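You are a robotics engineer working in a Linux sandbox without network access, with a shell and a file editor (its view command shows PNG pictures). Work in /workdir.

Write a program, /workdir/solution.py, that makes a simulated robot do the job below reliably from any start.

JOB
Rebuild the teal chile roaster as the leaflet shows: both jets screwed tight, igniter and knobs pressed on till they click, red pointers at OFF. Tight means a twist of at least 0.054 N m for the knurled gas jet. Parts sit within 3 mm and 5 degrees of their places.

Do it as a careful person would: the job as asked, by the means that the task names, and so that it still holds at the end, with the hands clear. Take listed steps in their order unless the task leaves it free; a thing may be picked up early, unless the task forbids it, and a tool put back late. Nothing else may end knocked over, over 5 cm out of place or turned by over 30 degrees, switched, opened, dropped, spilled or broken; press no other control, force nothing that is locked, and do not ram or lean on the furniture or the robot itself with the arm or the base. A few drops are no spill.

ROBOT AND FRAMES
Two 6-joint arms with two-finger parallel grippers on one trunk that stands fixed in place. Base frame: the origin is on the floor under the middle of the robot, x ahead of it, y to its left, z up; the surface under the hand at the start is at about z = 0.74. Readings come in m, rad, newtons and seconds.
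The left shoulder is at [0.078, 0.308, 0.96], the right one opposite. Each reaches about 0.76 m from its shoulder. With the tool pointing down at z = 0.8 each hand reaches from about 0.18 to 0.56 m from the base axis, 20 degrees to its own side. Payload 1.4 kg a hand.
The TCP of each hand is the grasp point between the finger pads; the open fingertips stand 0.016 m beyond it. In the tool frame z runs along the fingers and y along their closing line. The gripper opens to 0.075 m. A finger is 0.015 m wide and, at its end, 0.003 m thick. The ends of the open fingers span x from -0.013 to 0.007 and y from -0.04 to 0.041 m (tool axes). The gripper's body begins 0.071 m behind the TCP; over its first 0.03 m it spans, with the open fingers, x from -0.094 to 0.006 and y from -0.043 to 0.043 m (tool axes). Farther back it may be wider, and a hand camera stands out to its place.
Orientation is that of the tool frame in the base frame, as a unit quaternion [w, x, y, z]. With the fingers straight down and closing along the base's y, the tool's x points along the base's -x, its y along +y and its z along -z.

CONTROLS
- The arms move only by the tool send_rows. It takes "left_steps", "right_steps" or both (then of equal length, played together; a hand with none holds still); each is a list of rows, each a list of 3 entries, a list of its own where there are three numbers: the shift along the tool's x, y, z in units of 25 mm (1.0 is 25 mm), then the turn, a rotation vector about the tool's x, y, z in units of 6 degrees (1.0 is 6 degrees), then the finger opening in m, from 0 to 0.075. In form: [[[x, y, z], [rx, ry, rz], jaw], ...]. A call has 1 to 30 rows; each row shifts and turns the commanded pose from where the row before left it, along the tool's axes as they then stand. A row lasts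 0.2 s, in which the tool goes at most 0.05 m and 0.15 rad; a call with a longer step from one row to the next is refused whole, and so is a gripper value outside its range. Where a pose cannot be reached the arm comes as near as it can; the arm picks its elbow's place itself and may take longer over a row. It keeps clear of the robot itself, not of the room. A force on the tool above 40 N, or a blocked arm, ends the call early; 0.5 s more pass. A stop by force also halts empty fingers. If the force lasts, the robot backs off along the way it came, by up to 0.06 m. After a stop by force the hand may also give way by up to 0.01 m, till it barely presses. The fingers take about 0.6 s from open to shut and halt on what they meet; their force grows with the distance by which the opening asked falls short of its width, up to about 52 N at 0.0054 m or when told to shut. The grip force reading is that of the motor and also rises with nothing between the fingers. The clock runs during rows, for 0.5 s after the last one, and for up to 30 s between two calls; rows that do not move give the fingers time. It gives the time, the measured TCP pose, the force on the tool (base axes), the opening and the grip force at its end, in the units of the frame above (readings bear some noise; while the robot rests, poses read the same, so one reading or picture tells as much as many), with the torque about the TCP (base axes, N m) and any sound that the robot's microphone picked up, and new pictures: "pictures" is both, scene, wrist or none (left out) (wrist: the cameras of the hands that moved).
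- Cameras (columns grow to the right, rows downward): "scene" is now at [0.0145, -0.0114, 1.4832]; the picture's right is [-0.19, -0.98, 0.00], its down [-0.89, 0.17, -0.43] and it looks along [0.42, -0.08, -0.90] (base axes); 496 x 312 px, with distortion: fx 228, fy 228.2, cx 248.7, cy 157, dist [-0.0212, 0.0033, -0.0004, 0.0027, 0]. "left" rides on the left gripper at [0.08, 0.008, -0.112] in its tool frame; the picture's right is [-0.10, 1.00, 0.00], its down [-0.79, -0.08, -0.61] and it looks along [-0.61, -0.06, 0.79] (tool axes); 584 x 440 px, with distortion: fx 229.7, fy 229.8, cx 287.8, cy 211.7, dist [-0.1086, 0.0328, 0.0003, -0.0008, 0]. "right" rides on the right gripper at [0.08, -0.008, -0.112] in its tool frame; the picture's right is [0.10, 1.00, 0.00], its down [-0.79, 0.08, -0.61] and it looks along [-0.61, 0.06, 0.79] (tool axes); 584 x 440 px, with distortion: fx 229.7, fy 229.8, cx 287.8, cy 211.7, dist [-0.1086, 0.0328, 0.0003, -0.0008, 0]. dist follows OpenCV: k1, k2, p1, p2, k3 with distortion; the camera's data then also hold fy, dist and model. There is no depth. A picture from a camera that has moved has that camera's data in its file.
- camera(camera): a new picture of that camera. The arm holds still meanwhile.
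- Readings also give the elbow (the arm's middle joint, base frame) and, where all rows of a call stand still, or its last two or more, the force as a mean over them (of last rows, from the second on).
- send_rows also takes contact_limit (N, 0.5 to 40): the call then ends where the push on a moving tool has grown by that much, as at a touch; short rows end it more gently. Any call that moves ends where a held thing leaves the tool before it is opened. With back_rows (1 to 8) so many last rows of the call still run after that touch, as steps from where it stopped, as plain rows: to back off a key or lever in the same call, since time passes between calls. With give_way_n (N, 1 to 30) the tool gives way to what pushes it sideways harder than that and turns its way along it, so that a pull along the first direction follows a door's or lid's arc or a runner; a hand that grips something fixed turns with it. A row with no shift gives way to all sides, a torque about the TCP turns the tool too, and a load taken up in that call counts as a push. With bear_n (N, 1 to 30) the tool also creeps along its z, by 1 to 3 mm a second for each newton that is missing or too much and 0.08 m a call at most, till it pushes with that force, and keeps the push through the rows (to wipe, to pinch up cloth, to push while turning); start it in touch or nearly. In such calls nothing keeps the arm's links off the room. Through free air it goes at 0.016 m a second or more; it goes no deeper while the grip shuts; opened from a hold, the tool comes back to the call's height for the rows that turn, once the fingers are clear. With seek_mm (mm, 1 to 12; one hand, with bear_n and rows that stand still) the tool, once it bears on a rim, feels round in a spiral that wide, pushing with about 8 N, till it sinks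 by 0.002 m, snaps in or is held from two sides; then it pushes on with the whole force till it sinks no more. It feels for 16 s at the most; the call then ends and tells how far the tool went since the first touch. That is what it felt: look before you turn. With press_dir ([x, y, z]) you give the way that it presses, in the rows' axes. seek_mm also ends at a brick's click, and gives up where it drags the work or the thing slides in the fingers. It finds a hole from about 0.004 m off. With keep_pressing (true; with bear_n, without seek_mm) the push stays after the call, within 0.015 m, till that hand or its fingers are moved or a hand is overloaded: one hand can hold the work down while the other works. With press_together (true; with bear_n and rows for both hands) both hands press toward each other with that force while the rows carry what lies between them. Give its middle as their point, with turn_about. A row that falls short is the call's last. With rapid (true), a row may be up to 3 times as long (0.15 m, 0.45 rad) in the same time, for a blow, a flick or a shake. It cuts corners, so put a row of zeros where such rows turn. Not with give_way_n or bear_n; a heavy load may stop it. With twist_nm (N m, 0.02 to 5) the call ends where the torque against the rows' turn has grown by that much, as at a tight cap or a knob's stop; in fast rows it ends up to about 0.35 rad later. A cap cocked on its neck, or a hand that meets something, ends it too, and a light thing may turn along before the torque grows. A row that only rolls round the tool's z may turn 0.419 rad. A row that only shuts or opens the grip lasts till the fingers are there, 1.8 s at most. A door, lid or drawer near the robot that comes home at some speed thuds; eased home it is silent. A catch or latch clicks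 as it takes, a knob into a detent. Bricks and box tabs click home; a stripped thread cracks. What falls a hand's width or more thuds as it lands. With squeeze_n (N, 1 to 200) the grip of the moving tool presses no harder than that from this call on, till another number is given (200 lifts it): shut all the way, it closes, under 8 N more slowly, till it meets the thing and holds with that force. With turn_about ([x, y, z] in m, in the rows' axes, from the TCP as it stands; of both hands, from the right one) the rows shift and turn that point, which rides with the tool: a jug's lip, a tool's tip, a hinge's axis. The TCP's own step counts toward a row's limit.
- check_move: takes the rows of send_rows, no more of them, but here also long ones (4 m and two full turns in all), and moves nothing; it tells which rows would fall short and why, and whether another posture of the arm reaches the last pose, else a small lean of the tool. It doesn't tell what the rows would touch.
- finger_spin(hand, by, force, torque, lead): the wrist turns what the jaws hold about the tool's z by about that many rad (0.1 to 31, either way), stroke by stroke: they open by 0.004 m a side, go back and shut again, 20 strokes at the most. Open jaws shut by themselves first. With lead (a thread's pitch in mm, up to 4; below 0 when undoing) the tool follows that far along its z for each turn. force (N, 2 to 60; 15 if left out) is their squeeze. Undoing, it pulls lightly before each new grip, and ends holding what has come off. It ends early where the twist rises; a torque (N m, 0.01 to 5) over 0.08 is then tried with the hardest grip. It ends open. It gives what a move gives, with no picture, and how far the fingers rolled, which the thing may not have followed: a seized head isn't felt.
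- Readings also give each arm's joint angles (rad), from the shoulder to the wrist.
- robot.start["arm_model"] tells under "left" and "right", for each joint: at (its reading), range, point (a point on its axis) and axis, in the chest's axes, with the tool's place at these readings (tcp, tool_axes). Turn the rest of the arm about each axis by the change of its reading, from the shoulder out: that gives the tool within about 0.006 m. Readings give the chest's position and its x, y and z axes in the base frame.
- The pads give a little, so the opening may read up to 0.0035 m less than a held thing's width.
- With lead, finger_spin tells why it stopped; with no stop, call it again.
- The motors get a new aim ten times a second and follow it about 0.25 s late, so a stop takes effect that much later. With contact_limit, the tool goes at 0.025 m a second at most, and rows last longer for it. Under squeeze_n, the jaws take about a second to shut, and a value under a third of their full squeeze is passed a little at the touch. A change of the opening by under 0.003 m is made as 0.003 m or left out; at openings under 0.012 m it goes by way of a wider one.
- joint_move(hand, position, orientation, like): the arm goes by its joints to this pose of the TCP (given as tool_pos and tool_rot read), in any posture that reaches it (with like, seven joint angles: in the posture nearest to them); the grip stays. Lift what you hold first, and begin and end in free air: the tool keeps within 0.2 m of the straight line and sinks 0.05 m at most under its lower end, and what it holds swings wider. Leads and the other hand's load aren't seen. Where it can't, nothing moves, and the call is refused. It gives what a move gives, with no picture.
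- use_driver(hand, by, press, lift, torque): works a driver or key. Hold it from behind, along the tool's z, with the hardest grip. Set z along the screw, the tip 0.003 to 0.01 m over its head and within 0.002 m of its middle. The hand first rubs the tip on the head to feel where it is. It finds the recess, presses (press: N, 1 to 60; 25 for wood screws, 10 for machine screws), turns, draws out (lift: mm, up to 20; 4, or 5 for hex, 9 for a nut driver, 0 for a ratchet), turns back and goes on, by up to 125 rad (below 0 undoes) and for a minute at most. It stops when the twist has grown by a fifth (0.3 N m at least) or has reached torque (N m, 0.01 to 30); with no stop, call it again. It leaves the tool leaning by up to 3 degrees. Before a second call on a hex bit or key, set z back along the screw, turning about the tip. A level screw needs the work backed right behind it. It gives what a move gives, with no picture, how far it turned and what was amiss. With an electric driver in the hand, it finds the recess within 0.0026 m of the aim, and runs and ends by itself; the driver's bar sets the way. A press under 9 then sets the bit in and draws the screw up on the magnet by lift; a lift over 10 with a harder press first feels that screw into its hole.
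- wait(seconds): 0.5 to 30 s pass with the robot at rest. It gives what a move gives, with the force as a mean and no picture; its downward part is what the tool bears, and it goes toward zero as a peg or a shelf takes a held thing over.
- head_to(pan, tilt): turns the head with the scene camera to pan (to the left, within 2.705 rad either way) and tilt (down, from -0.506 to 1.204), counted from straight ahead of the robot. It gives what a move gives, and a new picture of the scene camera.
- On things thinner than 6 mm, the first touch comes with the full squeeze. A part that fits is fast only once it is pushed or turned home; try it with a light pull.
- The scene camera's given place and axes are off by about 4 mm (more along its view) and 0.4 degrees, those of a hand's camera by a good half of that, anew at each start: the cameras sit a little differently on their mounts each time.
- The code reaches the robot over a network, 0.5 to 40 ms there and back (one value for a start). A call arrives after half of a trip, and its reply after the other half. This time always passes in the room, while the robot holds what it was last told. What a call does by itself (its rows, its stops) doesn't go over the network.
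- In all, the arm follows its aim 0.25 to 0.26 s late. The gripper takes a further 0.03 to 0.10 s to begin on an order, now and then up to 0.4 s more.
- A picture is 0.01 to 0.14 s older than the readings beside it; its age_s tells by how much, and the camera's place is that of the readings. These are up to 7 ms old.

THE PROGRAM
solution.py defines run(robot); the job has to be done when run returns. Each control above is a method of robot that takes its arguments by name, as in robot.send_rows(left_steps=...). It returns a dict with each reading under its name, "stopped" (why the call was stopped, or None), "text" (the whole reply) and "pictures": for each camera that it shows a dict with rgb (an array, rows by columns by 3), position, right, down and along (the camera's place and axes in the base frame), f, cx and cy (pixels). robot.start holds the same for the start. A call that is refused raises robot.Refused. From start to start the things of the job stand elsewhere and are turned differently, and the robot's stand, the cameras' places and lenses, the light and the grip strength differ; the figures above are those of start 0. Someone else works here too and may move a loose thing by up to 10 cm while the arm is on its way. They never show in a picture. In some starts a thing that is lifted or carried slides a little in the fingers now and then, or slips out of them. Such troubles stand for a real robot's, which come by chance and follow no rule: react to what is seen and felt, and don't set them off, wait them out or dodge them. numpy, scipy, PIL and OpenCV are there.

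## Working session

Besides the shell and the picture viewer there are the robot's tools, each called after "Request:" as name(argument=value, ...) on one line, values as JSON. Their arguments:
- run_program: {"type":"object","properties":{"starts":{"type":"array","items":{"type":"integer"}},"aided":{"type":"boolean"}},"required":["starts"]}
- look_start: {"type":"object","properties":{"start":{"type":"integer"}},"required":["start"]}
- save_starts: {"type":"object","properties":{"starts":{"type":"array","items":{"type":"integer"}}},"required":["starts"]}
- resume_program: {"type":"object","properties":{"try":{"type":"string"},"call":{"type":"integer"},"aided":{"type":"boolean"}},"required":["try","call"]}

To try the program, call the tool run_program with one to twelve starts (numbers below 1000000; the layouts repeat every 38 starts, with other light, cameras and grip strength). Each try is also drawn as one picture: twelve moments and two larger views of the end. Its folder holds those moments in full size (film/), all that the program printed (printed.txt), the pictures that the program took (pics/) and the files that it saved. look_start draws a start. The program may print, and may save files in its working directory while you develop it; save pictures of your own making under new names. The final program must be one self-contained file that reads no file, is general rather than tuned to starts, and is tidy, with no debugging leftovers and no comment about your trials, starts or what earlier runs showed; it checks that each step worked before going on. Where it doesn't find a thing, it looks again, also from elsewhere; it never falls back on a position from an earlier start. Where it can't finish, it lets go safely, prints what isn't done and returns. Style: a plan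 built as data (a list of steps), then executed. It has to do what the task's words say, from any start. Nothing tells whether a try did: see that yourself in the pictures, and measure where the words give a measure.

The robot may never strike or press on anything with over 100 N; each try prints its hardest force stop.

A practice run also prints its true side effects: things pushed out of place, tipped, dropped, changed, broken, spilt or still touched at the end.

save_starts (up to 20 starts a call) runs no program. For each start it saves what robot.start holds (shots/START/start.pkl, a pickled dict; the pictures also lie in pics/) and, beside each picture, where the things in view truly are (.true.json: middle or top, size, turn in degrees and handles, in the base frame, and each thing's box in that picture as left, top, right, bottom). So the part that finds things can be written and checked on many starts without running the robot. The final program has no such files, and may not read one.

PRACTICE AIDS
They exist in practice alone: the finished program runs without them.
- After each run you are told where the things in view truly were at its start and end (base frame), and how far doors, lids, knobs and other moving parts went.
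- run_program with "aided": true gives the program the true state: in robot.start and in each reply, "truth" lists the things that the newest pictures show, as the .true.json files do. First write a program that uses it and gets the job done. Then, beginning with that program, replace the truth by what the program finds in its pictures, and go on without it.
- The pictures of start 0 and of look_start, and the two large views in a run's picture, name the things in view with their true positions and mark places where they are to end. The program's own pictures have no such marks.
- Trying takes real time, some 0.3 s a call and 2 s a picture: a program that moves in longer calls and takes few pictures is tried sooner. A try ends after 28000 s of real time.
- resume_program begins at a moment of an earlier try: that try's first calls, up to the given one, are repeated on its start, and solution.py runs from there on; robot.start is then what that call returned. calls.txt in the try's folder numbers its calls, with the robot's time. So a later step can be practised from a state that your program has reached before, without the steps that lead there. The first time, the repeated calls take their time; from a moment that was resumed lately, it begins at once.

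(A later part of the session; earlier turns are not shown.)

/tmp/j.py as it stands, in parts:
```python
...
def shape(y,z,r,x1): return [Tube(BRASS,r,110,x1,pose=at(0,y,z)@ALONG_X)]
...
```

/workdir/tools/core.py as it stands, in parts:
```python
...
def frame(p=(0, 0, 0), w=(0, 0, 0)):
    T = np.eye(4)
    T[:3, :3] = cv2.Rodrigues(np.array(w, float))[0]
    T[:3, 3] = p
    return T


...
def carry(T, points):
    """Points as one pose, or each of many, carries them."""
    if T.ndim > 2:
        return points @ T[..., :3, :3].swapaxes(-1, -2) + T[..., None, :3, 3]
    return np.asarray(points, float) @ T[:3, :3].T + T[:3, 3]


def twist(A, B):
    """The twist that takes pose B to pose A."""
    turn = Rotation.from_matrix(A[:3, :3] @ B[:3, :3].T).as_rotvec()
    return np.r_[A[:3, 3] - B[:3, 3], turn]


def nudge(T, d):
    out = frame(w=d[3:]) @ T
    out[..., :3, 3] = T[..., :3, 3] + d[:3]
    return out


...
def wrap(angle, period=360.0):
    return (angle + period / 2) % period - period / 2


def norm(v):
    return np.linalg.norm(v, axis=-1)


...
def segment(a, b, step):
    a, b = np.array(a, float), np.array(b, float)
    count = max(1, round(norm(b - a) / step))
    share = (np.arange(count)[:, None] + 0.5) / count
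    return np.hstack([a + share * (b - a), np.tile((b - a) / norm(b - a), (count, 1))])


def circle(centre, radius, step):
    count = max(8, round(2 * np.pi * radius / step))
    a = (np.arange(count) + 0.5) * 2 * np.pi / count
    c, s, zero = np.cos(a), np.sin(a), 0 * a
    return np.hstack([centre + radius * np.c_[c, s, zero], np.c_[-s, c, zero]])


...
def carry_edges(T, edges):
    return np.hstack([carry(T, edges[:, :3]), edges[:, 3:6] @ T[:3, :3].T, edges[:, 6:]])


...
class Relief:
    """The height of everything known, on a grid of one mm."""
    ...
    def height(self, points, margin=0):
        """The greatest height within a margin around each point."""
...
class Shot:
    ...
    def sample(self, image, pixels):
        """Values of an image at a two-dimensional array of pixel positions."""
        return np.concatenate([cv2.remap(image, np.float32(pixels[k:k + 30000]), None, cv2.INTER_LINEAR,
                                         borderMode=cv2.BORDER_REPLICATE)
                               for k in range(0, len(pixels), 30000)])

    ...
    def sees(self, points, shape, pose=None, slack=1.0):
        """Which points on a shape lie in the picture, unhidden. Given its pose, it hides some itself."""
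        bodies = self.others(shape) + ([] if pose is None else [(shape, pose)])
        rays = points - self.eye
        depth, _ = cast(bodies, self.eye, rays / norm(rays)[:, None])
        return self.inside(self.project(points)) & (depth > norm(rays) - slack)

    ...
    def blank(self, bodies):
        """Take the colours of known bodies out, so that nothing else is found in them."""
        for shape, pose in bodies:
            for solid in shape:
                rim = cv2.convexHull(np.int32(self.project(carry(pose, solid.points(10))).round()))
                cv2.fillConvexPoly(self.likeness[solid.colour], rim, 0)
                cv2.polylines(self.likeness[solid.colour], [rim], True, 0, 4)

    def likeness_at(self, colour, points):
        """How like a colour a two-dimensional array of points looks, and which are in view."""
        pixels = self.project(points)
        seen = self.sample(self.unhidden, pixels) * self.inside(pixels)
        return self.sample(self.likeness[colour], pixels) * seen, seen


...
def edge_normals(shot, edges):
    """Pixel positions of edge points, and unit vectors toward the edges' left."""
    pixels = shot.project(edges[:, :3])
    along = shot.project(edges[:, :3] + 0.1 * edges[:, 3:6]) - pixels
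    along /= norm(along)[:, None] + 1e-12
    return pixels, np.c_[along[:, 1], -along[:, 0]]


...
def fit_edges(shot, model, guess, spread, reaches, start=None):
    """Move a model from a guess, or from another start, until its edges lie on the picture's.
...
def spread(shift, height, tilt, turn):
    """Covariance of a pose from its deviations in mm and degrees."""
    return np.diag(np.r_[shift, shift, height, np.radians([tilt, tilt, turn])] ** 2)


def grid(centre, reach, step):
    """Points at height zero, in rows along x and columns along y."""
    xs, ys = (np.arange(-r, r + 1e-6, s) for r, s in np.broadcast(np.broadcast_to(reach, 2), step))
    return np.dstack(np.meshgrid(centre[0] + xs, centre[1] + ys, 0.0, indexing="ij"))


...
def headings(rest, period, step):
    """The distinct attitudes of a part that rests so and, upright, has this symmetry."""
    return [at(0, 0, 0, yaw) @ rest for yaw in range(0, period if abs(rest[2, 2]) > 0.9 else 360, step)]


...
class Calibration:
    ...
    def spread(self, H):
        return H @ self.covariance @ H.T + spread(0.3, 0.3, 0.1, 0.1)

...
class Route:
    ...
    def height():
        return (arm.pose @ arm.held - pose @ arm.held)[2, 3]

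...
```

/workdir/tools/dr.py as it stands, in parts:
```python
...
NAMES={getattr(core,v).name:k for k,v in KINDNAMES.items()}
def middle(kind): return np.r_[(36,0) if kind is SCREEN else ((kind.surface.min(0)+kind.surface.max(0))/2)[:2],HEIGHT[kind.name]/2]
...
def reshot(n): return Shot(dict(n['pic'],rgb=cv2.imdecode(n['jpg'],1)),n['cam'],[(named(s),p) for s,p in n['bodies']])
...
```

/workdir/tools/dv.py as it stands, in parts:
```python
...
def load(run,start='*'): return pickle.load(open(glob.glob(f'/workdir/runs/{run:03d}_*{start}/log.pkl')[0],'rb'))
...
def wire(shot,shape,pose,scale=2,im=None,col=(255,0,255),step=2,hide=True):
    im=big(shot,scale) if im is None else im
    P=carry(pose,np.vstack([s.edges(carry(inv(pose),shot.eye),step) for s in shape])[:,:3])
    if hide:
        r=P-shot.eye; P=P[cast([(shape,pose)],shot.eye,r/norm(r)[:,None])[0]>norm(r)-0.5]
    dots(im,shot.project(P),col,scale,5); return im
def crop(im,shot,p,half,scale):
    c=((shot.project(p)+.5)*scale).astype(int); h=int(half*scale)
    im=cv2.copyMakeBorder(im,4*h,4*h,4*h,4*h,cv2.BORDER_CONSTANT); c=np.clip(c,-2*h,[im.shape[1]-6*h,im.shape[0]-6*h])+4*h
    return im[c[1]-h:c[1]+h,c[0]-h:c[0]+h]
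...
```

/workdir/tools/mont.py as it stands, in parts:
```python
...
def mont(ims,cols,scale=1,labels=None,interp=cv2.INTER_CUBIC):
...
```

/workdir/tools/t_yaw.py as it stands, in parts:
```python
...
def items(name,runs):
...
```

```bash
cd /workdir/tools; cat > t_study2.py <<'E'
import sys; sys.path.insert(0,'/workdir/tools')
from dr import *
cs=pickle.load(open('/workdir/tools/studies.pkl','rb'))
def setup(ns):
    n=ns[0]; kind=JET if 'jet' in n['tag'] else IGNITER
    ts=[t for t in n['truth'] if t['name']==NAMES[kind.name]]
    c=carry(n['pose'],middle(kind)); t=min(ts,key=lambda t:norm(1000*np.array(t['centre'])-c))
    shots=[reshot(n) for n in ns]
    for s in shots:
        bodies=[b for b in s.bodies[1:] if not (b[0] is kind.shape and norm(carry(b[1],middle(kind))-c)<30) and b[0] is not CAMERA_BODY and b[0][0].colour!=FINGER]
        s.blank(bodies)
    fixtures=[b for b in shots[-1].bodies if any(b[0] is l.shape for l in LANDMARKS)]
    places=grid(c[:2],30,1.5).reshape(-1,3); places[:,2]=Relief(fixtures).height(places)
    return kind,t,shots,places,fixtures
if __name__=='__main__':
  for name,ns in cs:
    kind,t,shots,places,fixtures=setup(ns)
    out=[]
    for rest in kind.rests:
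        options=[]
        for attitude in headings(rest, kind.symmetry, 20):
            likeness = np.mean([kind.likeness(shot, attitude, places) for shot in shots], 0)
            pose = frame(places[likeness.argmax()]) @ attitude
            fits = [fit_edges(shot, kind, pose, spread(1.5, 0.7, 0.7, 5), (6, 4, 2, 2)) for shot in shots]
            mean = nudge(pose, np.mean([twist(fit.pose, pose) for fit in fits], 0))
            options.append((likeness.max(), np.mean([fit.score for fit in fits]), mean))
        options.sort(key=lambda o:-o[0]-o[1])
        out.append(' '.join('%.2f+%.2f@%.0f'%(o[0],o[1],np.degrees(np.arctan2(*o[2][1::-1,2]))) for o in options[:3]))
    print(name,ns[0]['n'],kind.name,'TRUE',t['yaw'],t['tilt'],'|',' || '.join(out),flush=True)
E
time python t_study2.py
```

```text
050_start11 111 igniter TRUE 139.0 90 | 0.46+0.28@-120 || 1.19+0.70@55 1.02+0.57@47 1.02+0.54@-124
050_start11 120 gas jet TRUE -90.0 0 | 0.82+0.77@75 || 0.84+0.57@-160 0.81+0.54@-121 0.85+0.50@-141
050_start11 174 gas jet TRUE -54.0 90 | 0.92+0.60@52 || 1.03+0.66@-160 1.00+0.68@-139 1.03+0.53@160
050_start11 221 gas jet TRUE -113.0 0 | 0.47+0.54@89 || 0.45+0.56@139 0.54+0.47@-141 0.49+0.51@120
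050_start11 235 gas jet TRUE -113.0 0 | 0.53+0.51@64 || 0.58+0.48@-140 0.54+0.50@-159 0.49+0.49@121
050_start11 249 gas jet TRUE -113.0 0 | 0.52+0.45@95 || 0.47+0.49@140 0.49+0.47@-160 0.49+0.43@120
050_start11 263 gas jet TRUE -113.0 0 | 0.56+0.40@54 || 0.47+0.53@140 0.58+0.41@-140 0.46+0.52@121
050_start27 112 igniter TRUE -133.0 90 | 0.37+0.10@-141 || 0.92+0.74@46 0.88+0.49@56 0.76+0.52@-140
050_start27 195 gas jet TRUE 106.0 0 | 0.71+0.78@61 || 0.85+0.53@-121 0.79+0.59@179 0.86+0.47@2
050_start3 112 igniter TRUE -126.0 90 | 0.26+0.10@47 || 0.95+0.78@-124 0.79+0.49@-136 0.77+0.51@59
050_start3 121 gas jet TRUE -89.0 0 | 0.77+0.65@30 || 0.81+0.60@-141 0.83+0.58@-122 0.89+0.49@-60
050_start3 183 gas jet TRUE 178.0 90 | 0.58+0.43@57 || 0.58+0.56@-97 0.63+0.49@-159 0.59+0.52@-118
050_start3 247 gas jet TRUE 35.0 0 | 0.82+0.86@55 || 0.87+0.61@-101 1.00+0.48@-16 1.05+0.42@0
050_start3 268 gas jet TRUE 35.0 0 | 0.82+0.93@133 || 1.01+0.51@-19 1.06+0.45@-1 1.04+0.43@20
050_start3 320 gas jet TRUE -105.0 90 | 0.78+0.58@-84 || 0.98+0.83@161 0.98+0.66@177 0.97+0.50@119
050_start3 337 gas jet TRUE -103.0 90 | 0.90+0.62@-94 || 0.97+0.80@162 0.98+0.62@178 0.96+0.56@-140
050_start3 363 gas jet TRUE -66.0 90 | 0.85+0.57@16 || 0.95+0.86@-159 0.94+0.68@-142 0.94+0.59@-179
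050_start3 397 gas jet TRUE -125.0 90 | 0.69+0.56@-101 || 0.69+0.88@144 0.70+0.69@157 0.74+0.50@-141
050_start3 420 gas jet TRUE -84.0 90 | 0.88+0.60@48 || 0.99+0.70@-178 0.98+0.65@-163 0.95+0.52@-100
050_start3 450 gas jet TRUE -164.0 90 | 0.76+0.66@-118 || 0.79+0.68@116 0.76+0.71@101 0.84+0.53@179
050_start35 174 gas jet TRUE 121.0 90 | 0.85+0.67@133 || 0.96+0.80@-157 0.95+0.78@-141 1.02+0.56@138
050_start35 200 gas jet TRUE 103.0 90 | 0.88+0.62@-58 || 1.05+0.77@-161 1.06+0.70@-179 1.01+0.54@139
050_start9 90 igniter TRUE 137.0 90 | 0.27+0.16@121 || 0.69+0.63@55 0.68+0.54@46 0.72+0.46@-123
050_start9 139 gas jet TRUE -12.0 90 | 0.82+0.69@51 || 0.95+0.73@-101 0.97+0.58@-160 0.92+0.60@-179
050_start9 165 gas jet TRUE 42.0 90 | 0.87+0.65@51 || 0.98+0.63@-58 0.94+0.63@-141 0.97+0.61@-41
050_start9 188 gas jet TRUE 84.0 90 | 0.77+0.64@-37 || 0.87+0.62@-1 0.90+0.55@-16 0.88+0.50@-81
052_start10 385 igniter TRUE 75.0 90 | 0.41+0.14@90 || 0.79+0.64@79 0.83+0.49@63 0.76+0.42@-103
052_start11 259 gas jet TRUE -89.0 0 | 0.64+0.87@75 || 0.76+0.42@1 0.78+0.38@-19 0.78+0.37@-40
052_start11 409 igniter TRUE 139.0 90 | 0.25+0.25@56 || 0.92+0.60@56 0.88+0.54@-122 0.86+0.48@46
052_start11 431 igniter TRUE -45.0 90 | 0.38+0.24@-31 || 1.03+0.77@45 0.72+0.69@48 0.85+0.39@-140
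052_start19 253 gas jet TRUE -90.0 0 | 0.87+0.84@35 || 0.88+0.53@-178 0.92+0.48@-140 0.95+0.45@1
052_start23 367 igniter TRUE 143.0 90 | 0.27+0.14@81 || 1.11+0.78@142 0.98+0.60@-39 1.01+0.38@157
052_start24 116 gas jet TRUE -92.0 0 | 0.71+0.71@69 || 0.79+0.60@-180 0.83+0.56@-119 0.80+0.59@-138
052_start24 125 gas jet TRUE -92.0 0 | 0.84+0.63@64 || 0.86+0.51@-162 0.88+0.48@-140 0.84+0.51@-119
052_start24 394 igniter TRUE -110.0 90 | 0.29+0.24@-62 || 1.21+0.64@-114 1.03+0.58@-103 0.95+0.45@75
052_start24 417 igniter TRUE -37.0 90 | 0.26+0.14@4 || 0.98+0.72@-126 0.88+0.47@47 0.83+0.27@-142
052_start27 419 igniter TRUE -133.0 90 | 0.39+0.13@-54 || 0.95+0.76@46 0.93+0.52@24 0.93+0.49@-126
052_start27 512 igniter TRUE -154.0 90 | 0.56+0.21@-48 || 1.09+0.70@116 0.98+0.43@106 0.82+0.51@-65
052_start27 537 igniter TRUE 103.0 90 | 0.51+0.26@-147 || 1.00+0.73@-168 0.98+0.67@-172 0.92+0.51@17
052_start27 559 igniter TRUE 27.0 90 | 0.43+0.40@12 || 0.69+0.62@118 0.74+0.42@-63 0.79+0.17@-41
052_start32 117 gas jet TRUE -90.0 0 | 0.89+0.62@57 || 0.96+0.52@-3 0.95+0.52@-140 0.91+0.51@-160
052_start32 329 gas jet TRUE 7.0 90 | 0.82+0.55@-110 || 0.86+0.64@98 0.99+0.45@19 0.87+0.54@79
052_start32 456 gas jet TRUE -51.0 90 | 0.77+0.61@64 || 0.91+0.65@-142 0.93+0.61@-161 0.87+0.62@-123
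052_start32 492 igniter TRUE -96.0 90 | 0.45+0.19@109 || 0.73+0.46@-84 0.67+0.43@95 0.64+0.35@-98
052_start37 262 gas jet TRUE -91.0 0 | 0.81+0.84@-5 || 0.82+0.52@-121 0.81+0.49@-180 0.87+0.41@2
real	1m33.669s
user	1m34.356s
sys	0m0.588s
```

```bash
cd /workdir/tools; cat > t_study3.py <<'E'
from t_study2 import *
sel=[('050_start11',221),('052_start32',117),('052_start32',329),('052_start24',116),('050_start9',188),('050_start3',183),('052_start27',419),('052_start32',492)]
ims=[];lab=[]
for name,ns in cs:
    if (name,ns[0]['n']) in sel:
        kind,t,shots,places,fx=setup(ns)
        for s in shots:
            ims.append(crop(big(s,7,0.9),s,carry(ns[0]['pose'],middle(kind)),32,7)[...,::-1]); lab.append(f"{name} {ns[0]['n']} t{t['tilt']}")
cv2.imwrite('/workdir/v/a.png',mont([cv2.resize(i,(300,300),interpolation=cv2.INTER_AREA) for i in ims],6,1,lab))
E
python t_study3.py
```

```text
(no output)
```

View /workdir/v/a.png

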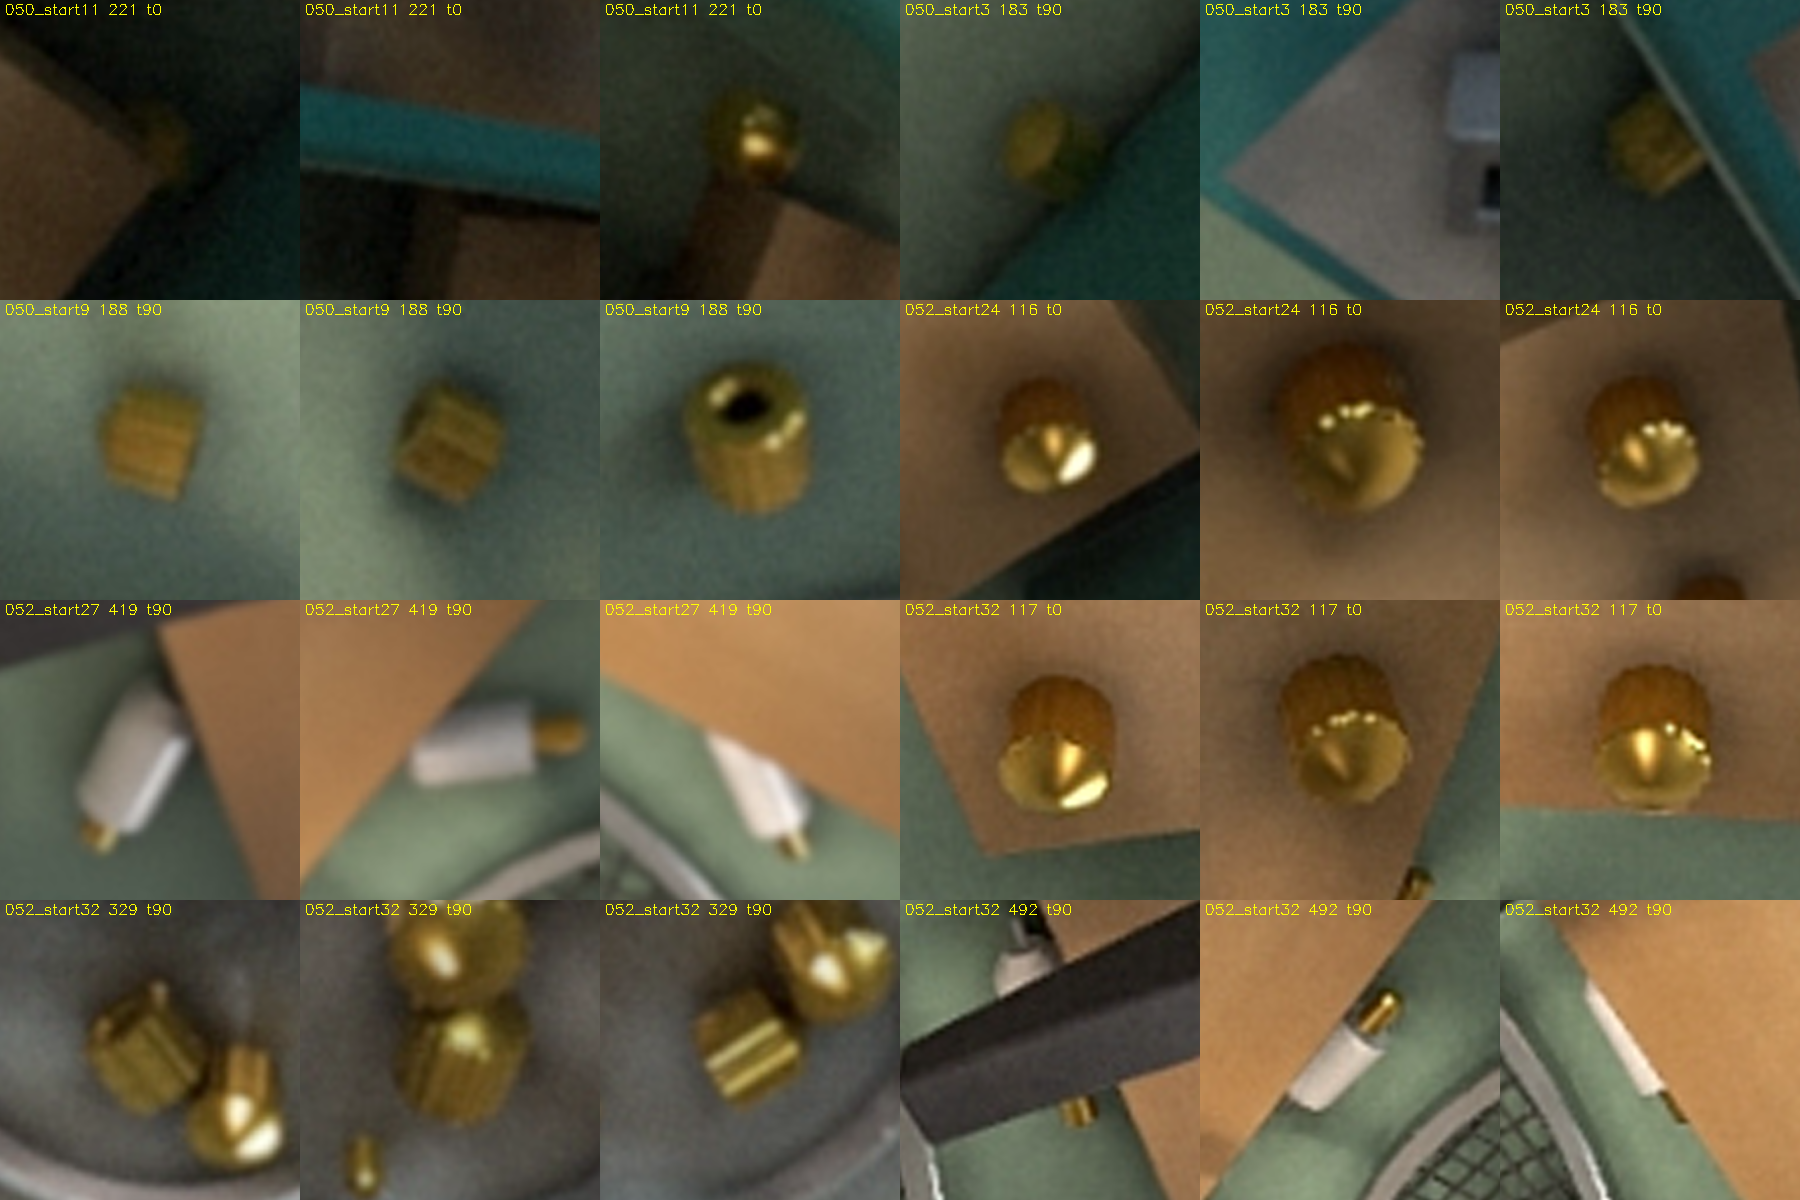

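```bash
cd /workdir/tools; cat > t_study4.py <<'E'
from t_study2 import *
def grain(shot,kind,pose):
    tube=kind.shape[0]
    edges=carry_edges(pose,np.vstack([segment((x,y,tube.z0+2),(x,y,tube.z1-2),1.5) for x,y,*_ in circle((0,0,0),tube.outer,1)]))
    out=edges[:,:3]-pose[:3,3]; out-=np.outer(out@pose[:3,2],pose[:3,2]); to=shot.eye-edges[:,:3]
    edges=edges[((out*to).sum(1)>0.45*norm(out)*norm(to))&shot.sees(edges[:,:3],kind.shape)]
    if len(edges)<10: return 0
    px,n=edge_normals(shot,edges)
    across,along=(np.ptp(shot.sample(shot.bands[...,BLACK],px[:,None]+np.array([-.7,.7])[:,None]*d[:,None]),axis=1).mean() for d in (n,n[:,::-1]*(1,-1)))
    return (across-along)/(across+along+0.01)
def shown(shot,kind,pose):
    out=[]
    for colour,points in kind.cores.items():
        P=carry(pose,points); out.append((shot.likeness_at(colour,P[None])[0][0]*shot.sees(P,kind.shape)).mean())
    return out
res=[]
for name,ns in cs:
    kind,t,shots,places,fixtures=setup(ns); ground=Relief(fixtures)
    options=[]
    for r,rest in enumerate(kind.rests):
        for attitude in headings(rest, kind.symmetry, 15):
            P=places[:,None]+carry(attitude,np.vstack(list(kind.cores.values())))
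            buried=(ground.height(P)>P[...,2]+1).mean(1)
            likeness = np.mean([kind.likeness(shot, attitude, places) for shot in shots], 0)-buried
            pose = frame(places[likeness.argmax()]) @ attitude
            fits = [fit_edges(shot, kind, pose, spread(2, 0.7, 0.7, 5), (6, 4, 2, 2)) for shot in shots]
            mean = nudge(pose, np.mean([twist(fit.pose, pose) for fit in fits], 0))
            options.append(dict(r=r,like=likeness.max(),edge=[f.score for f in fits],count=[f.count for f in fits],grain=[grain(s,kind,f.pose) for s,f in zip(shots,fits)],shown=[shown(s,kind,f.pose) for s,f in zip(shots,fits)],pose=mean))
    res.append((name,ns[0]['n'],kind.name,t,options))
pickle.dump(res,open('study_res.pkl','wb'))
E
time python t_study4.py
cat > t_study5.py <<'E'
from t_study2 import *
res=pickle.load(open('study_res.pkl','rb'))
ax=lambda o:np.degrees(np.arctan2(*o['pose'][1::-1,2]))
for name,n,k,t,options in res:
    if k!='gas jet': continue
    def f(o): return 'l%.2f e%.2f g%.2f'%(o['like'],np.mean(o['edge']),np.mean(o['grain']))+('@%.0f'%ax(o) if o['r'] else '')
    m=lambda o:0.3*o['like']+np.mean(o['edge'])+0.5*np.mean(o['grain'])
    ly=sorted(options[1:],key=m,reverse=True)
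    print(name,n,'TRUE %4.0f %2d'%(wrap(t['yaw']+90),t['tilt']),'%.2f'%(m(ly[0])-m(options[0])),'|',f(options[0]),'||',' | '.join(map(f,ly[:3])))
for name,n,k,t,options in res:
    if k=='gas jet': continue
    def f(o): return 'l%.2f e%.2f g%.2f s%s'%(o['like'],np.mean(o['edge']),np.mean(o['grain']),(10*np.mean(o['shown'],0)))+('@%.0f'%ax(o) if o['r'] else '')
    m=lambda o:o['like']+np.mean(o['edge'])
    ly=sorted(options[1:],key=m,reverse=True); opp=[o for o in ly if abs(wrap(ax(o)-ax(ly[0])))>120]
    print(name,n,'TRUE %4.0f %2d'%(t['yaw'],t['tilt']),'|',f(ly[0]),'|',f(opp[0]),'err',carry(ly[0]['pose'],middle(IGNITER))-1000*np.array(t['centre']))
E
python t_study5.py
```

```text
050_start11 120 TRUE    0  0 -0.01 | l0.82 e0.77 g-0.30 || l0.83 e0.58 g0.05@-149 | l0.84 e0.60 g-0.01@-165 | l0.81 e0.57 g-0.00@-121
050_start11 174 TRUE   36 90 0.55 | l0.92 e0.58 g-0.18 || l1.02 e0.78 g0.45@-147 | l0.99 e0.72 g0.39@-136 | l0.97 e0.55 g0.43@32
050_start11 221 TRUE  -23  0 0.12 | l0.46 e0.50 g-0.06 || l0.40 e0.56 g0.11@-179 | l0.40 e0.55 g0.04@150 | l0.38 e0.51 g0.02@165
050_start11 235 TRUE  -23  0 0.14 | l0.53 e0.50 g-0.12 || l0.52 e0.52 g0.11@-165 | l0.45 e0.52 g0.12@-179 | l0.45 e0.52 g0.05@151
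050_start11 249 TRUE  -23  0 0.06 | l0.52 e0.52 g-0.10 || l0.42 e0.49 g0.15@151 | l0.42 e0.52 g0.06@135 | l0.42 e0.46 g0.19@-179
050_start11 263 TRUE  -23  0 0.16 | l0.55 e0.42 g-0.10 || l0.46 e0.51 g0.09@164 | l0.43 e0.57 g-0.02@136 | l0.44 e0.51 g0.04@151
050_start27 195 TRUE -164  0 -0.05 | l0.71 e0.77 g-0.23 || l0.83 e0.50 g0.13@-90 | l0.85 e0.54 g0.03@-121 | l0.79 e0.63 g-0.14@180
050_start3 121 TRUE    1  0 0.11 | l0.77 e0.64 g-0.28 || l0.82 e0.57 g0.06@-135 | l0.78 e0.62 g-0.05@166 | l0.83 e0.58 g0.01@-121
050_start3 183 TRUE  -92 90 0.28 | l0.58 e0.45 g-0.25 || l0.53 e0.57 g0.10@-91 | l0.59 e0.52 g-0.05@-118 | l0.56 e0.45 g0.08@-75
050_start3 247 TRUE  125  0 -0.31 | l0.82 e0.86 g0.14 || l1.01 e0.56 g0.01@-14 | l0.80 e0.62 g0.01@-104 | l1.05 e0.49 g0.09@-2
050_start3 268 TRUE  125  0 -0.29 | l0.82 e0.92 g0.13 || l1.03 e0.61 g0.07@-14 | l0.83 e0.65 g-0.01@-104 | l1.06 e0.47 g0.15@14
050_start3 320 TRUE  -15 90 0.70 | l0.78 e0.58 g-0.19 || l0.99 e0.87 g0.50@164 | l0.96 e0.73 g0.39@153 | l0.98 e0.67 g0.46@177
050_start3 337 TRUE  -13 90 0.77 | l0.90 e0.62 g-0.39 || l0.97 e0.91 g0.52@166 | l0.98 e0.70 g0.45@177 | l0.96 e0.66 g0.38@155
050_start3 363 TRUE   24 90 0.63 | l0.85 e0.62 g-0.26 || l0.95 e0.86 g0.44@-153 | l0.94 e0.83 g0.42@-162 | l0.94 e0.65 g0.20@-180
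050_start3 397 TRUE  -35 90 0.61 | l0.69 e0.56 g-0.25 || l0.71 e0.80 g0.47@148 | l0.69 e0.76 g0.48@139 | l0.71 e0.60 g0.29@161
050_start3 420 TRUE    6 90 0.48 | l0.88 e0.61 g-0.19 || l0.99 e0.72 g0.49@-178 | l0.99 e0.68 g0.46@-166 | l0.97 e0.57 g0.29@165
050_start3 450 TRUE  -74 90 0.48 | l0.76 e0.68 g-0.06 || l0.78 e0.86 g0.55@104 | l0.79 e0.71 g0.47@115 | l0.74 e0.56 g0.43@93
050_start35 174 TRUE -149 90 0.62 | l0.85 e0.66 g-0.27 || l0.95 e0.85 g0.54@-150 | l0.96 e0.68 g0.47@-136 | l0.95 e0.75 g0.32@-161
050_start35 200 TRUE -167 90 0.54 | l0.88 e0.66 g-0.27 || l1.05 e0.84 g0.35@-165 | l1.06 e0.69 g0.30@-179 | l1.03 e0.66 g0.28@-154
050_start9 139 TRUE   78 90 0.37 | l0.82 e0.68 g-0.10 || l0.95 e0.74 g0.44@-105 | l0.93 e0.68 g0.37@-92 | l0.93 e0.63 g0.25@-118
050_start9 165 TRUE  132 90 0.36 | l0.87 e0.64 g-0.20 || l0.96 e0.65 g0.45@-45 | l0.98 e0.61 g0.37@-58 | l0.94 e0.55 g0.34@-32
050_start9 188 TRUE  174 90 0.25 | l0.77 e0.65 g-0.22 || l0.87 e0.62 g0.27@-1 | l0.90 e0.59 g0.29@-11 | l0.86 e0.51 g0.11@14
052_start11 259 TRUE    1  0 -0.15 | l0.64 e0.86 g-0.31 || l0.75 e0.44 g0.17@15 | l0.76 e0.43 g0.14@1 | l0.78 e0.40 g0.11@-14
052_start19 253 TRUE    0  0 -0.07 | l0.87 e0.82 g-0.26 || l0.92 e0.57 g0.08@-152 | l0.95 e0.47 g0.14@17 | l0.92 e0.50 g0.07@-135
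052_start24 116 TRUE   -2  0 0.05 | l0.71 e0.74 g-0.25 || l0.83 e0.62 g0.02@-121 | l0.79 e0.57 g0.10@-150 | l0.80 e0.62 g0.00@149
052_start24 125 TRUE   -2  0 0.07 | l0.84 e0.62 g-0.26 || l0.88 e0.53 g0.03@-152 | l0.84 e0.51 g0.01@-119 | l0.87 e0.48 g0.05@-134
052_start32 117 TRUE    0  0 0.05 | l0.89 e0.62 g-0.18 || l0.95 e0.52 g0.09@-134 | l0.94 e0.54 g0.03@-150 | l0.93 e0.51 g0.07@-119
052_start32 329 TRUE   97 90 0.23 | l0.82 e0.59 g0.06 || l0.82 e0.62 g0.46@104 | l0.86 e0.55 g0.47@90 | l0.85 e0.47 g0.31@75
052_start32 456 TRUE   39 90 0.55 | l0.77 e0.65 g-0.20 || l0.95 e0.76 g0.57@-149 | l0.90 e0.67 g0.61@-136 | l0.87 e0.62 g0.44@-122
052_start37 262 TRUE   -1  0 -0.11 | l0.81 e0.84 g-0.32 || l0.81 e0.56 g0.01@-165 | l0.82 e0.52 g0.02@-121 | l0.82 e0.47 g0.07@-135
050_start11 111 TRUE  139 90 | l1.19 e0.71 g0.69 s[9.1 7.6]@55 | l0.94 e0.49 g0.40 s[9.3 1.5]@-120 err [-3.6  1.  -0.2]
050_start27 112 TRUE -133 90 | l0.91 e0.68 g0.62 s[9.1 0. ]@47 | l0.77 e0.68 g0.51 s[5.9 2.6]@-135 err [-7.3 -8.9  0.1]
050_start3 112 TRUE -126 90 | l0.95 e0.81 g0.74 s[8.  4.4]@-124 | l0.77 e0.58 g0.73 s[7.4 0. ]@57 err [-2.3 -2.3 -0.1]
050_start9 90 TRUE  137 90 | l0.73 e0.72 g0.67 s[6.7 3.7]@49 | l0.54 e0.67 g0.65 s[5.8 0. ]@-130 err [-1.1 -3.4  0.1]
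052_start10 385 TRUE   75 90 | l0.82 e0.74 g0.48 s[6.4 4.5]@76 | l0.75 e0.46 g0.46 s[6.8 0. ]@-107 err [-0.6 -0.8 -0.1]
052_start11 409 TRUE  139 90 | l0.88 e0.72 g0.68 s[7.  4.5]@50 | l0.85 e0.52 g0.53 s[7.9 0. ]@-121 err [-2.2 -0.9  0. ]
052_start11 431 TRUE  -45 90 | l0.99 e0.79 g0.57 s[5.9 6.4]@46 | l0.85 e0.45 g0.27 s[8. 0.]@-136 err [-2.3 -0.4 -0.1]
052_start23 367 TRUE  143 90 | l1.11 e0.79 g0.67 s[10.   4.8]@144 | l0.99 e0.61 g0.67 s[9.7 0. ]@-39 err [ 2.7  0.3 -0.3]
052_start24 394 TRUE -110 90 | l1.21 e0.67 g0.69 s[9.6 7. ]@-114 | l0.96 e0.59 g0.66 s[8.6 0. ]@71 err [-0.1 -2.1 -0.1]
052_start24 417 TRUE  -37 90 | l0.98 e0.72 g0.60 s[7.1 6. ]@-126 | l0.89 e0.56 g0.59 s[5.9 0. ]@51 err [-0.6 -1.9 -0.2]
052_start27 419 TRUE -133 90 | l0.94 e0.81 g0.69 s[9.1 0. ]@47 | l0.93 e0.58 g0.55 s[7.7 2.6]@-128 err [-8.9 -6.8 -0.1]
052_start27 512 TRUE -154 90 | l1.09 e0.72 g0.73 s[10.   5.1]@116 | l0.82 e0.53 g0.67 s[9.8 0. ]@-65 err [-4.3  1.  -1. ]
052_start27 537 TRUE  103 90 | l1.04 e0.74 g0.71 s[9.9 2.8]@-168 | l0.92 e0.58 g0.70 s[10.  0.]@13 err [-3.3  1.2 -1. ]
052_start27 559 TRUE   27 90 | l0.69 e0.62 g0.58 s[6.8 2.3]@118 | l0.74 e0.41 g0.59 s[7.9 0. ]@-63 err [-3.7  0.5 -1. ]
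052_start32 492 TRUE  -96 90 | l0.68 e0.70 g0.51 s[4.6 3.8]@-93 | l0.67 e0.42 g0.34 s[5.8 0. ]@101 err [-2.   1.1 -0.1]
real	2m32.930s
user	2m33.760s
sys	0m0.847s
```

```bash
cd /workdir/tools; cat > t_study6.py <<'E'
from t_study2 import *
res=pickle.load(open('study_res.pkl','rb'))
ax=lambda o:np.degrees(np.arctan2(*o['pose'][1::-1,2]))
ims=[];lab=[]
for (name,ns),(_,n,k,t,options) in zip(cs,res):
    if (name,n) in (('052_start27',419),('050_start27',112)):
        kind,t,shots,places,fx=setup(ns)
        m=lambda o:o['like']+np.mean(o['edge'])
        ly=sorted(options[1:],key=m,reverse=True); opp=[o for o in ly if abs(wrap(ax(o)-ax(ly[0])))>120]
        for o in (ly[0],opp[0]):
            for s,e in zip(shots,o['edge']):
                im=wire(s,kind.shape,o['pose'],7,step=1); im=wire(s,STAND.shape,[b for b in fx if b[0] is STAND.shape][0][1],7,im=im,col=(0,255,255),step=1)
                ims.append(crop(im,s,carry(ns[0]['pose'],middle(kind)),45,7)[...,::-1]); lab.append(f"{name} {e:.2f}")
cv2.imwrite('/workdir/v/a.png',mont([cv2.resize(i,(300,300),interpolation=cv2.INTER_AREA) for i in ims],6,1,lab))
E
python t_study6.py
```

```text
(no output)
```

View /workdir/v/a.png

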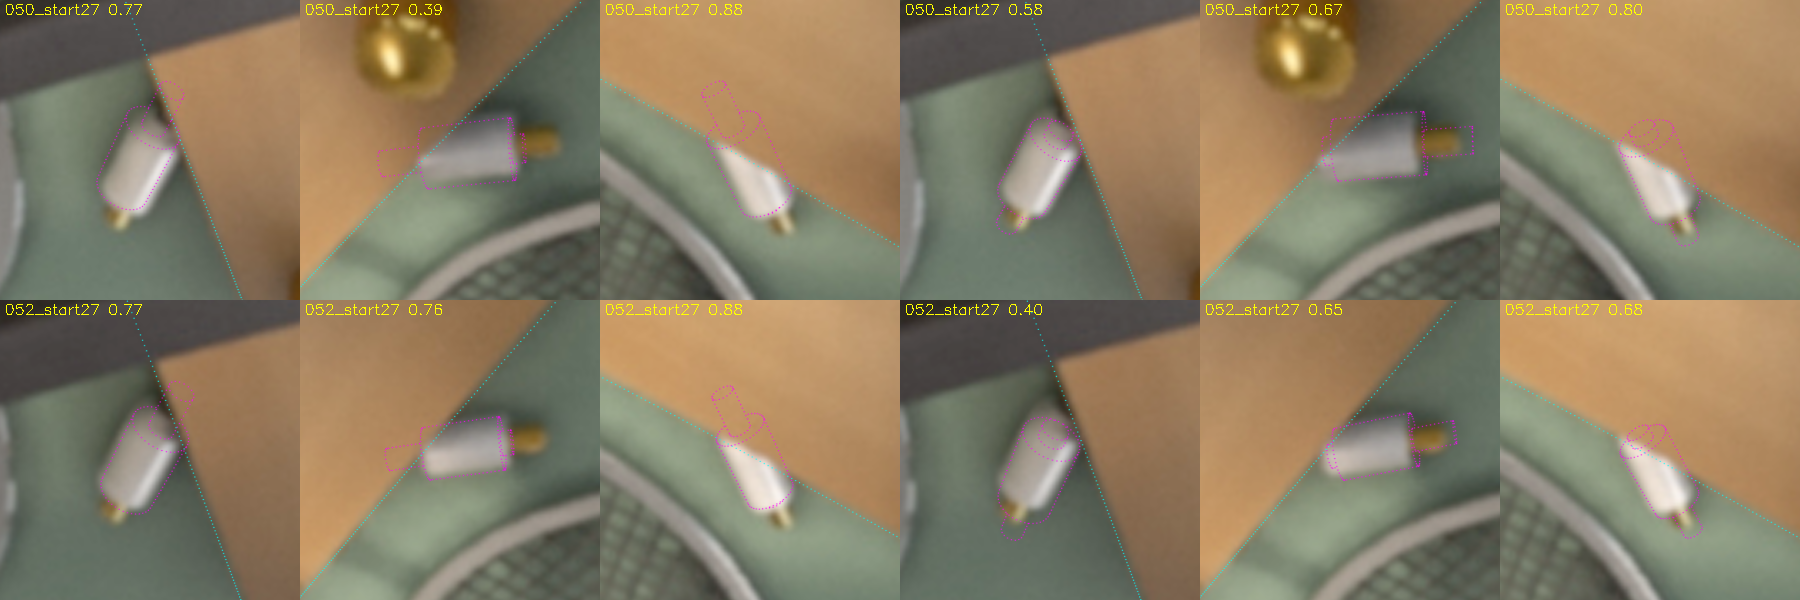

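```bash
cd /workdir/tools; sed -i 's/ for shot in shots\], 0)-buried/ for shot in shots], 0)/; s/shot.sees(P,kind.shape)).mean())/shot.sees(P,kind.shape,pose,slack=7)).mean())/' t_study4.py; time python t_study4.py
cat > t_study5.py <<'E'
from t_study2 import *
res=pickle.load(open('study_res.pkl','rb'))
ax=lambda o:np.degrees(np.arctan2(*o['pose'][1::-1,2]))
for name,n,k,t,options in res:
    def f(o): return 'l%.2f e%.2f g%.2f s%.2f'%(o['like'],np.mean(o['edge']),np.mean(o['grain']),np.mean(o['shown'],0)[1])+('@%.0f'%ax(o) if o['r'] else '')
    m=lambda o:0.4*o['like']+np.mean(o['edge'])+max(0,np.mean(o['grain'])-0.15)+(1.5*min(0.3,np.mean(o['shown'],0)[1]) if k!='gas jet' else 0)
    ly=sorted(options[1:],key=m,reverse=True); opp=[o for o in ly if abs(wrap(ax(o)-ax(ly[0])))>120]
    print(name,n,k,'TRUE %4.0f %2d'%(wrap(t['yaw']+90),t['tilt']),'%.2f up %.2f flip %.2f'%(max(m(ly[0]),m(options[0])),m(options[0])-m(ly[0]),m(opp[0])-m(ly[0])),'|',f(options[0]),'||',f(ly[0]),'|',f(opp[0]),carry(ly[0]['pose'],middle(IGNITER))-1000*np.array(t['centre']) if k!='gas jet' else '')
E
python t_study5.py
```

```text
050_start11 111 igniter TRUE -131 90 2.18 up -1.53 flip -0.84 | l0.46 e0.28 g0.01 s0.12 || l1.19 e0.71 g0.69 s0.76@55 | l0.94 e0.65 g0.44 s0.01@-133 [-3.6  1.  -0.2]
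050_start11 120 gas jet TRUE    0  0 1.10 up 0.16 flip -0.15 | l0.82 e0.77 g-0.30 s0.00 || l0.84 e0.60 g-0.01 s0.00@-165 | l0.86 e0.43 g0.03 s0.00@17 
050_start11 174 gas jet TRUE   36 90 1.49 up -0.54 flip -0.27 | l0.92 e0.58 g-0.18 s0.00 || l1.02 e0.78 g0.45 s0.00@-147 | l0.97 e0.55 g0.43 s0.00@32 
050_start11 221 gas jet TRUE  -23  0 0.75 up -0.03 flip -0.25 | l0.47 e0.53 g-0.05 s0.00 || l0.52 e0.54 g-0.02 s0.00@-150 | l0.57 e0.26 g0.03 s0.19@74 
050_start11 235 gas jet TRUE  -23  0 0.75 up -0.04 flip -0.24 | l0.53 e0.50 g-0.12 s0.00 || l0.56 e0.52 g0.05 s0.00@-150 | l0.51 e0.30 g-0.05 s0.00@89 
050_start11 249 gas jet TRUE  -23  0 0.73 up -0.01 flip -0.12 | l0.52 e0.52 g-0.10 s0.00 || l0.48 e0.54 g0.05 s0.00@135 | l0.51 e0.41 g-0.06 s0.00@-89 
050_start11 263 gas jet TRUE  -23  0 0.76 up -0.11 flip -0.12 | l0.56 e0.42 g-0.10 s0.00 || l0.47 e0.57 g-0.03 s0.00@135 | l0.56 e0.41 g-0.08 s0.00@-89 
050_start27 112 igniter TRUE  -43 90 1.73 up -1.43 flip -0.21 | l0.37 e0.15 g-0.06 s0.00 || l0.77 e0.68 g0.51 s0.25@-135 | l0.91 e0.68 g0.62 s0.00@47 [-1.6 -0.8 -0.2]
050_start27 195 gas jet TRUE -164  0 1.06 up 0.11 flip -0.12 | l0.71 e0.77 g-0.23 s0.00 || l0.79 e0.63 g-0.14 s0.00@180 | l0.86 e0.48 g0.03 s0.00@2 
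050_start3 112 igniter TRUE  -36 90 2.23 up -2.00 flip -0.75 | l0.26 e0.12 g0.12 s0.00 || l0.95 e0.81 g0.74 s0.44@-124 | l0.77 e0.58 g0.73 s0.00@57 [-2.3 -2.3 -0.1]
050_start3 121 gas jet TRUE    1  0 0.95 up 0.01 flip -0.08 | l0.77 e0.64 g-0.28 s0.00 || l0.78 e0.62 g-0.05 s0.00@166 | l0.85 e0.52 g0.03 s0.00@-74 
050_start3 183 gas jet TRUE  -92 90 0.79 up -0.11 flip -0.24 | l0.58 e0.45 g-0.25 s0.00 || l0.58 e0.56 g0.10 s0.10@-91 | l0.61 e0.31 g-0.02 s0.10@119 
050_start3 247 gas jet TRUE  125  0 1.19 up 0.22 flip -0.07 | l0.82 e0.86 g0.14 s0.00 || l0.87 e0.62 g0.01 s0.00@-104 | l0.84 e0.56 g0.01 s0.08@75 
050_start3 268 gas jet TRUE  125  0 1.25 up 0.23 flip -0.16 | l0.82 e0.92 g0.13 s0.00 || l1.03 e0.61 g0.07 s0.08@-14 | l0.92 e0.49 g0.03 s0.14@-135 
050_start3 320 gas jet TRUE  -15 90 1.61 up -0.72 flip -0.47 | l0.78 e0.58 g-0.19 s0.00 || l0.99 e0.87 g0.50 s0.00@164 | l0.95 e0.51 g0.41 s0.00@-15 
050_start3 337 gas jet TRUE  -13 90 1.67 up -0.69 flip -0.45 | l0.90 e0.62 g-0.39 s0.00 || l0.97 e0.91 g0.52 s0.00@166 | l0.98 e0.53 g0.44 s0.00@-15 
050_start3 363 gas jet TRUE   24 90 1.53 up -0.57 flip -0.38 | l0.85 e0.62 g-0.26 s0.00 || l0.95 e0.86 g0.44 s0.00@-153 | l0.94 e0.51 g0.41 s0.00@30 
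050_start3 397 gas jet TRUE  -35 90 1.41 up -0.57 flip -0.35 | l0.69 e0.56 g-0.25 s0.00 || l0.71 e0.80 g0.47 s0.00@148 | l0.71 e0.52 g0.41 s0.00@-31 
050_start3 420 gas jet TRUE    6 90 1.46 up -0.50 flip -0.29 | l0.88 e0.61 g-0.19 s0.00 || l0.99 e0.72 g0.49 s0.00@-178 | l0.96 e0.47 g0.45 s0.00@15 
050_start3 450 gas jet TRUE  -74 90 1.57 up -0.58 flip -0.44 | l0.76 e0.68 g-0.06 s0.00 || l0.78 e0.86 g0.55 s0.00@104 | l0.76 e0.56 g0.41 s0.02@-75 
050_start35 174 gas jet TRUE -149 90 1.62 up -0.61 flip -0.41 | l0.85 e0.66 g-0.27 s0.00 || l0.95 e0.85 g0.54 s0.06@-150 | l0.91 e0.49 g0.50 s0.05@32 
050_start35 200 gas jet TRUE -167 90 1.46 up -0.45 flip -0.37 | l0.88 e0.66 g-0.27 s0.00 || l1.05 e0.84 g0.35 s0.00@-165 | l0.97 e0.51 g0.34 s0.00@16 
050_start9 90 igniter TRUE -133 90 1.98 up -1.62 flip -0.93 | l0.27 e0.18 g-0.01 s0.04 || l0.73 e0.72 g0.67 s0.37@49 | l0.67 e0.63 g0.30 s0.00@-135 [-1.1 -3.4  0.1]
050_start9 139 gas jet TRUE   78 90 1.41 up -0.40 flip -0.38 | l0.82 e0.68 g-0.10 s0.00 || l0.95 e0.74 g0.44 s0.00@-105 | l0.90 e0.46 g0.35 s0.00@77 
050_start9 165 gas jet TRUE  132 90 1.34 up -0.35 flip -0.27 | l0.87 e0.64 g-0.20 s0.00 || l0.96 e0.65 g0.45 s0.00@-45 | l0.94 e0.57 g0.28 s0.00@121 
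050_start9 188 gas jet TRUE  174 90 1.09 up -0.13 flip -0.27 | l0.77 e0.65 g-0.22 s0.00 || l0.90 e0.59 g0.29 s0.10@-11 | l0.81 e0.50 g0.08 s0.01@-166 
052_start10 385 igniter TRUE  165 90 1.84 up -1.53 flip -0.76 | l0.41 e0.15 g-0.10 s0.00 || l0.82 e0.74 g0.48 s0.45@76 | l0.75 e0.46 g0.46 s0.00@-107 [-0.6 -0.8 -0.1]
052_start11 259 gas jet TRUE    1  0 1.12 up 0.36 flip -0.08 | l0.64 e0.86 g-0.31 s0.00 || l0.67 e0.49 g-0.15 s0.00@76 | l0.67 e0.41 g0.05 s0.00@-163 
052_start11 409 igniter TRUE -131 90 2.05 up -1.65 flip -0.71 | l0.25 e0.26 g0.14 s0.02 || l0.88 e0.72 g0.68 s0.45@50 | l0.87 e0.61 g0.53 s0.00@-132 [-2.2 -0.9  0. ]
052_start11 431 igniter TRUE   45 90 2.06 up -1.63 flip -1.15 | l0.38 e0.23 g-0.06 s0.03 || l0.99 e0.79 g0.57 s0.64@46 | l0.85 e0.45 g0.27 s0.00@-136 [-2.3 -0.4 -0.1]
052_start19 253 gas jet TRUE    0  0 1.17 up 0.23 flip -0.07 | l0.87 e0.82 g-0.26 s0.00 || l0.92 e0.57 g0.08 s0.00@-152 | l0.83 e0.53 g-0.05 s0.00@76 
052_start23 367 igniter TRUE -127 90 2.21 up -1.96 flip -0.69 | l0.27 e0.14 g0.11 s0.00 || l1.11 e0.79 g0.67 s0.48@144 | l0.99 e0.61 g0.67 s0.00@-39 [ 2.7  0.3 -0.3]
052_start24 116 gas jet TRUE   -2  0 1.02 up 0.07 flip -0.18 | l0.71 e0.74 g-0.25 s0.00 || l0.83 e0.62 g0.02 s0.00@-121 | l0.74 e0.48 g0.08 s0.00@118 
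052_start24 125 gas jet TRUE   -2  0 0.95 up 0.07 flip -0.13 | l0.84 e0.62 g-0.26 s0.00 || l0.88 e0.53 g0.03 s0.00@-152 | l0.89 e0.40 g0.02 s0.00@1 
052_start24 394 igniter TRUE  -20 90 2.14 up -1.78 flip -0.66 | l0.29 e0.25 g-0.01 s0.00 || l1.21 e0.67 g0.69 s0.69@-114 | l0.96 e0.59 g0.66 s0.00@71 [-0.1 -2.1 -0.1]
052_start24 417 igniter TRUE   53 90 2.01 up -1.76 flip -0.65 | l0.26 e0.15 g-0.00 s0.00 || l0.98 e0.72 g0.60 s0.60@-126 | l0.89 e0.56 g0.59 s0.00@51 [-0.6 -1.9 -0.2]
052_start27 419 igniter TRUE  -43 90 1.74 up -1.32 flip -0.01 | l0.39 e0.26 g-0.25 s0.00 || l0.93 e0.58 g0.55 s0.26@-128 | l0.94 e0.81 g0.69 s0.00@47 [-2.2  0.7 -0.1]
052_start27 512 igniter TRUE  -64 90 2.19 up -1.74 flip -0.80 | l0.56 e0.21 g-0.06 s0.01 || l1.09 e0.72 g0.73 s0.51@116 | l0.82 e0.53 g0.67 s0.00@-65 [-4.3  1.  -1. ]
052_start27 537 igniter TRUE -167 90 2.13 up -1.67 flip -0.63 | l0.51 e0.25 g-0.12 s0.00 || l1.04 e0.74 g0.71 s0.28@-168 | l0.92 e0.58 g0.70 s0.00@13 [-3.3  1.2 -1. ]
052_start27 559 igniter TRUE  117 90 1.68 up -1.13 flip -0.54 | l0.43 e0.39 g-0.14 s0.00 || l0.69 e0.62 g0.58 s0.23@118 | l0.74 e0.41 g0.59 s0.00@-63 [-3.7  0.5 -1. ]
052_start32 117 gas jet TRUE    0  0 0.97 up 0.06 flip -0.01 | l0.89 e0.62 g-0.18 s0.00 || l0.96 e0.54 g-0.03 s0.00@-3 | l0.94 e0.54 g0.03 s0.00@-150 
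052_start32 329 gas jet TRUE   97 90 1.25 up -0.34 flip -0.32 | l0.82 e0.59 g0.06 s0.00 || l0.82 e0.62 g0.46 s0.00@104 | l0.73 e0.49 g0.31 s0.00@-90 
052_start32 456 gas jet TRUE   39 90 1.56 up -0.60 flip -0.69 | l0.77 e0.65 g-0.20 s0.00 || l0.95 e0.76 g0.57 s0.00@-149 | l0.86 e0.39 g0.28 s0.00@16 
052_start32 492 igniter TRUE   -6 90 1.78 up -1.37 flip -0.75 | l0.45 e0.23 g-0.01 s0.00 || l0.68 e0.70 g0.51 s0.38@-93 | l0.67 e0.31 g0.60 s0.00@63 [-2.   1.1 -0.1]
052_start37 262 gas jet TRUE   -1  0 1.16 up 0.28 flip -0.13 | l0.81 e0.84 g-0.32 s0.00 || l0.81 e0.56 g0.01 s0.00@-165 | l0.88 e0.40 g0.04 s0.00@17 
real	2m39.760s
user	2m40.502s
sys	0m0.954s
```

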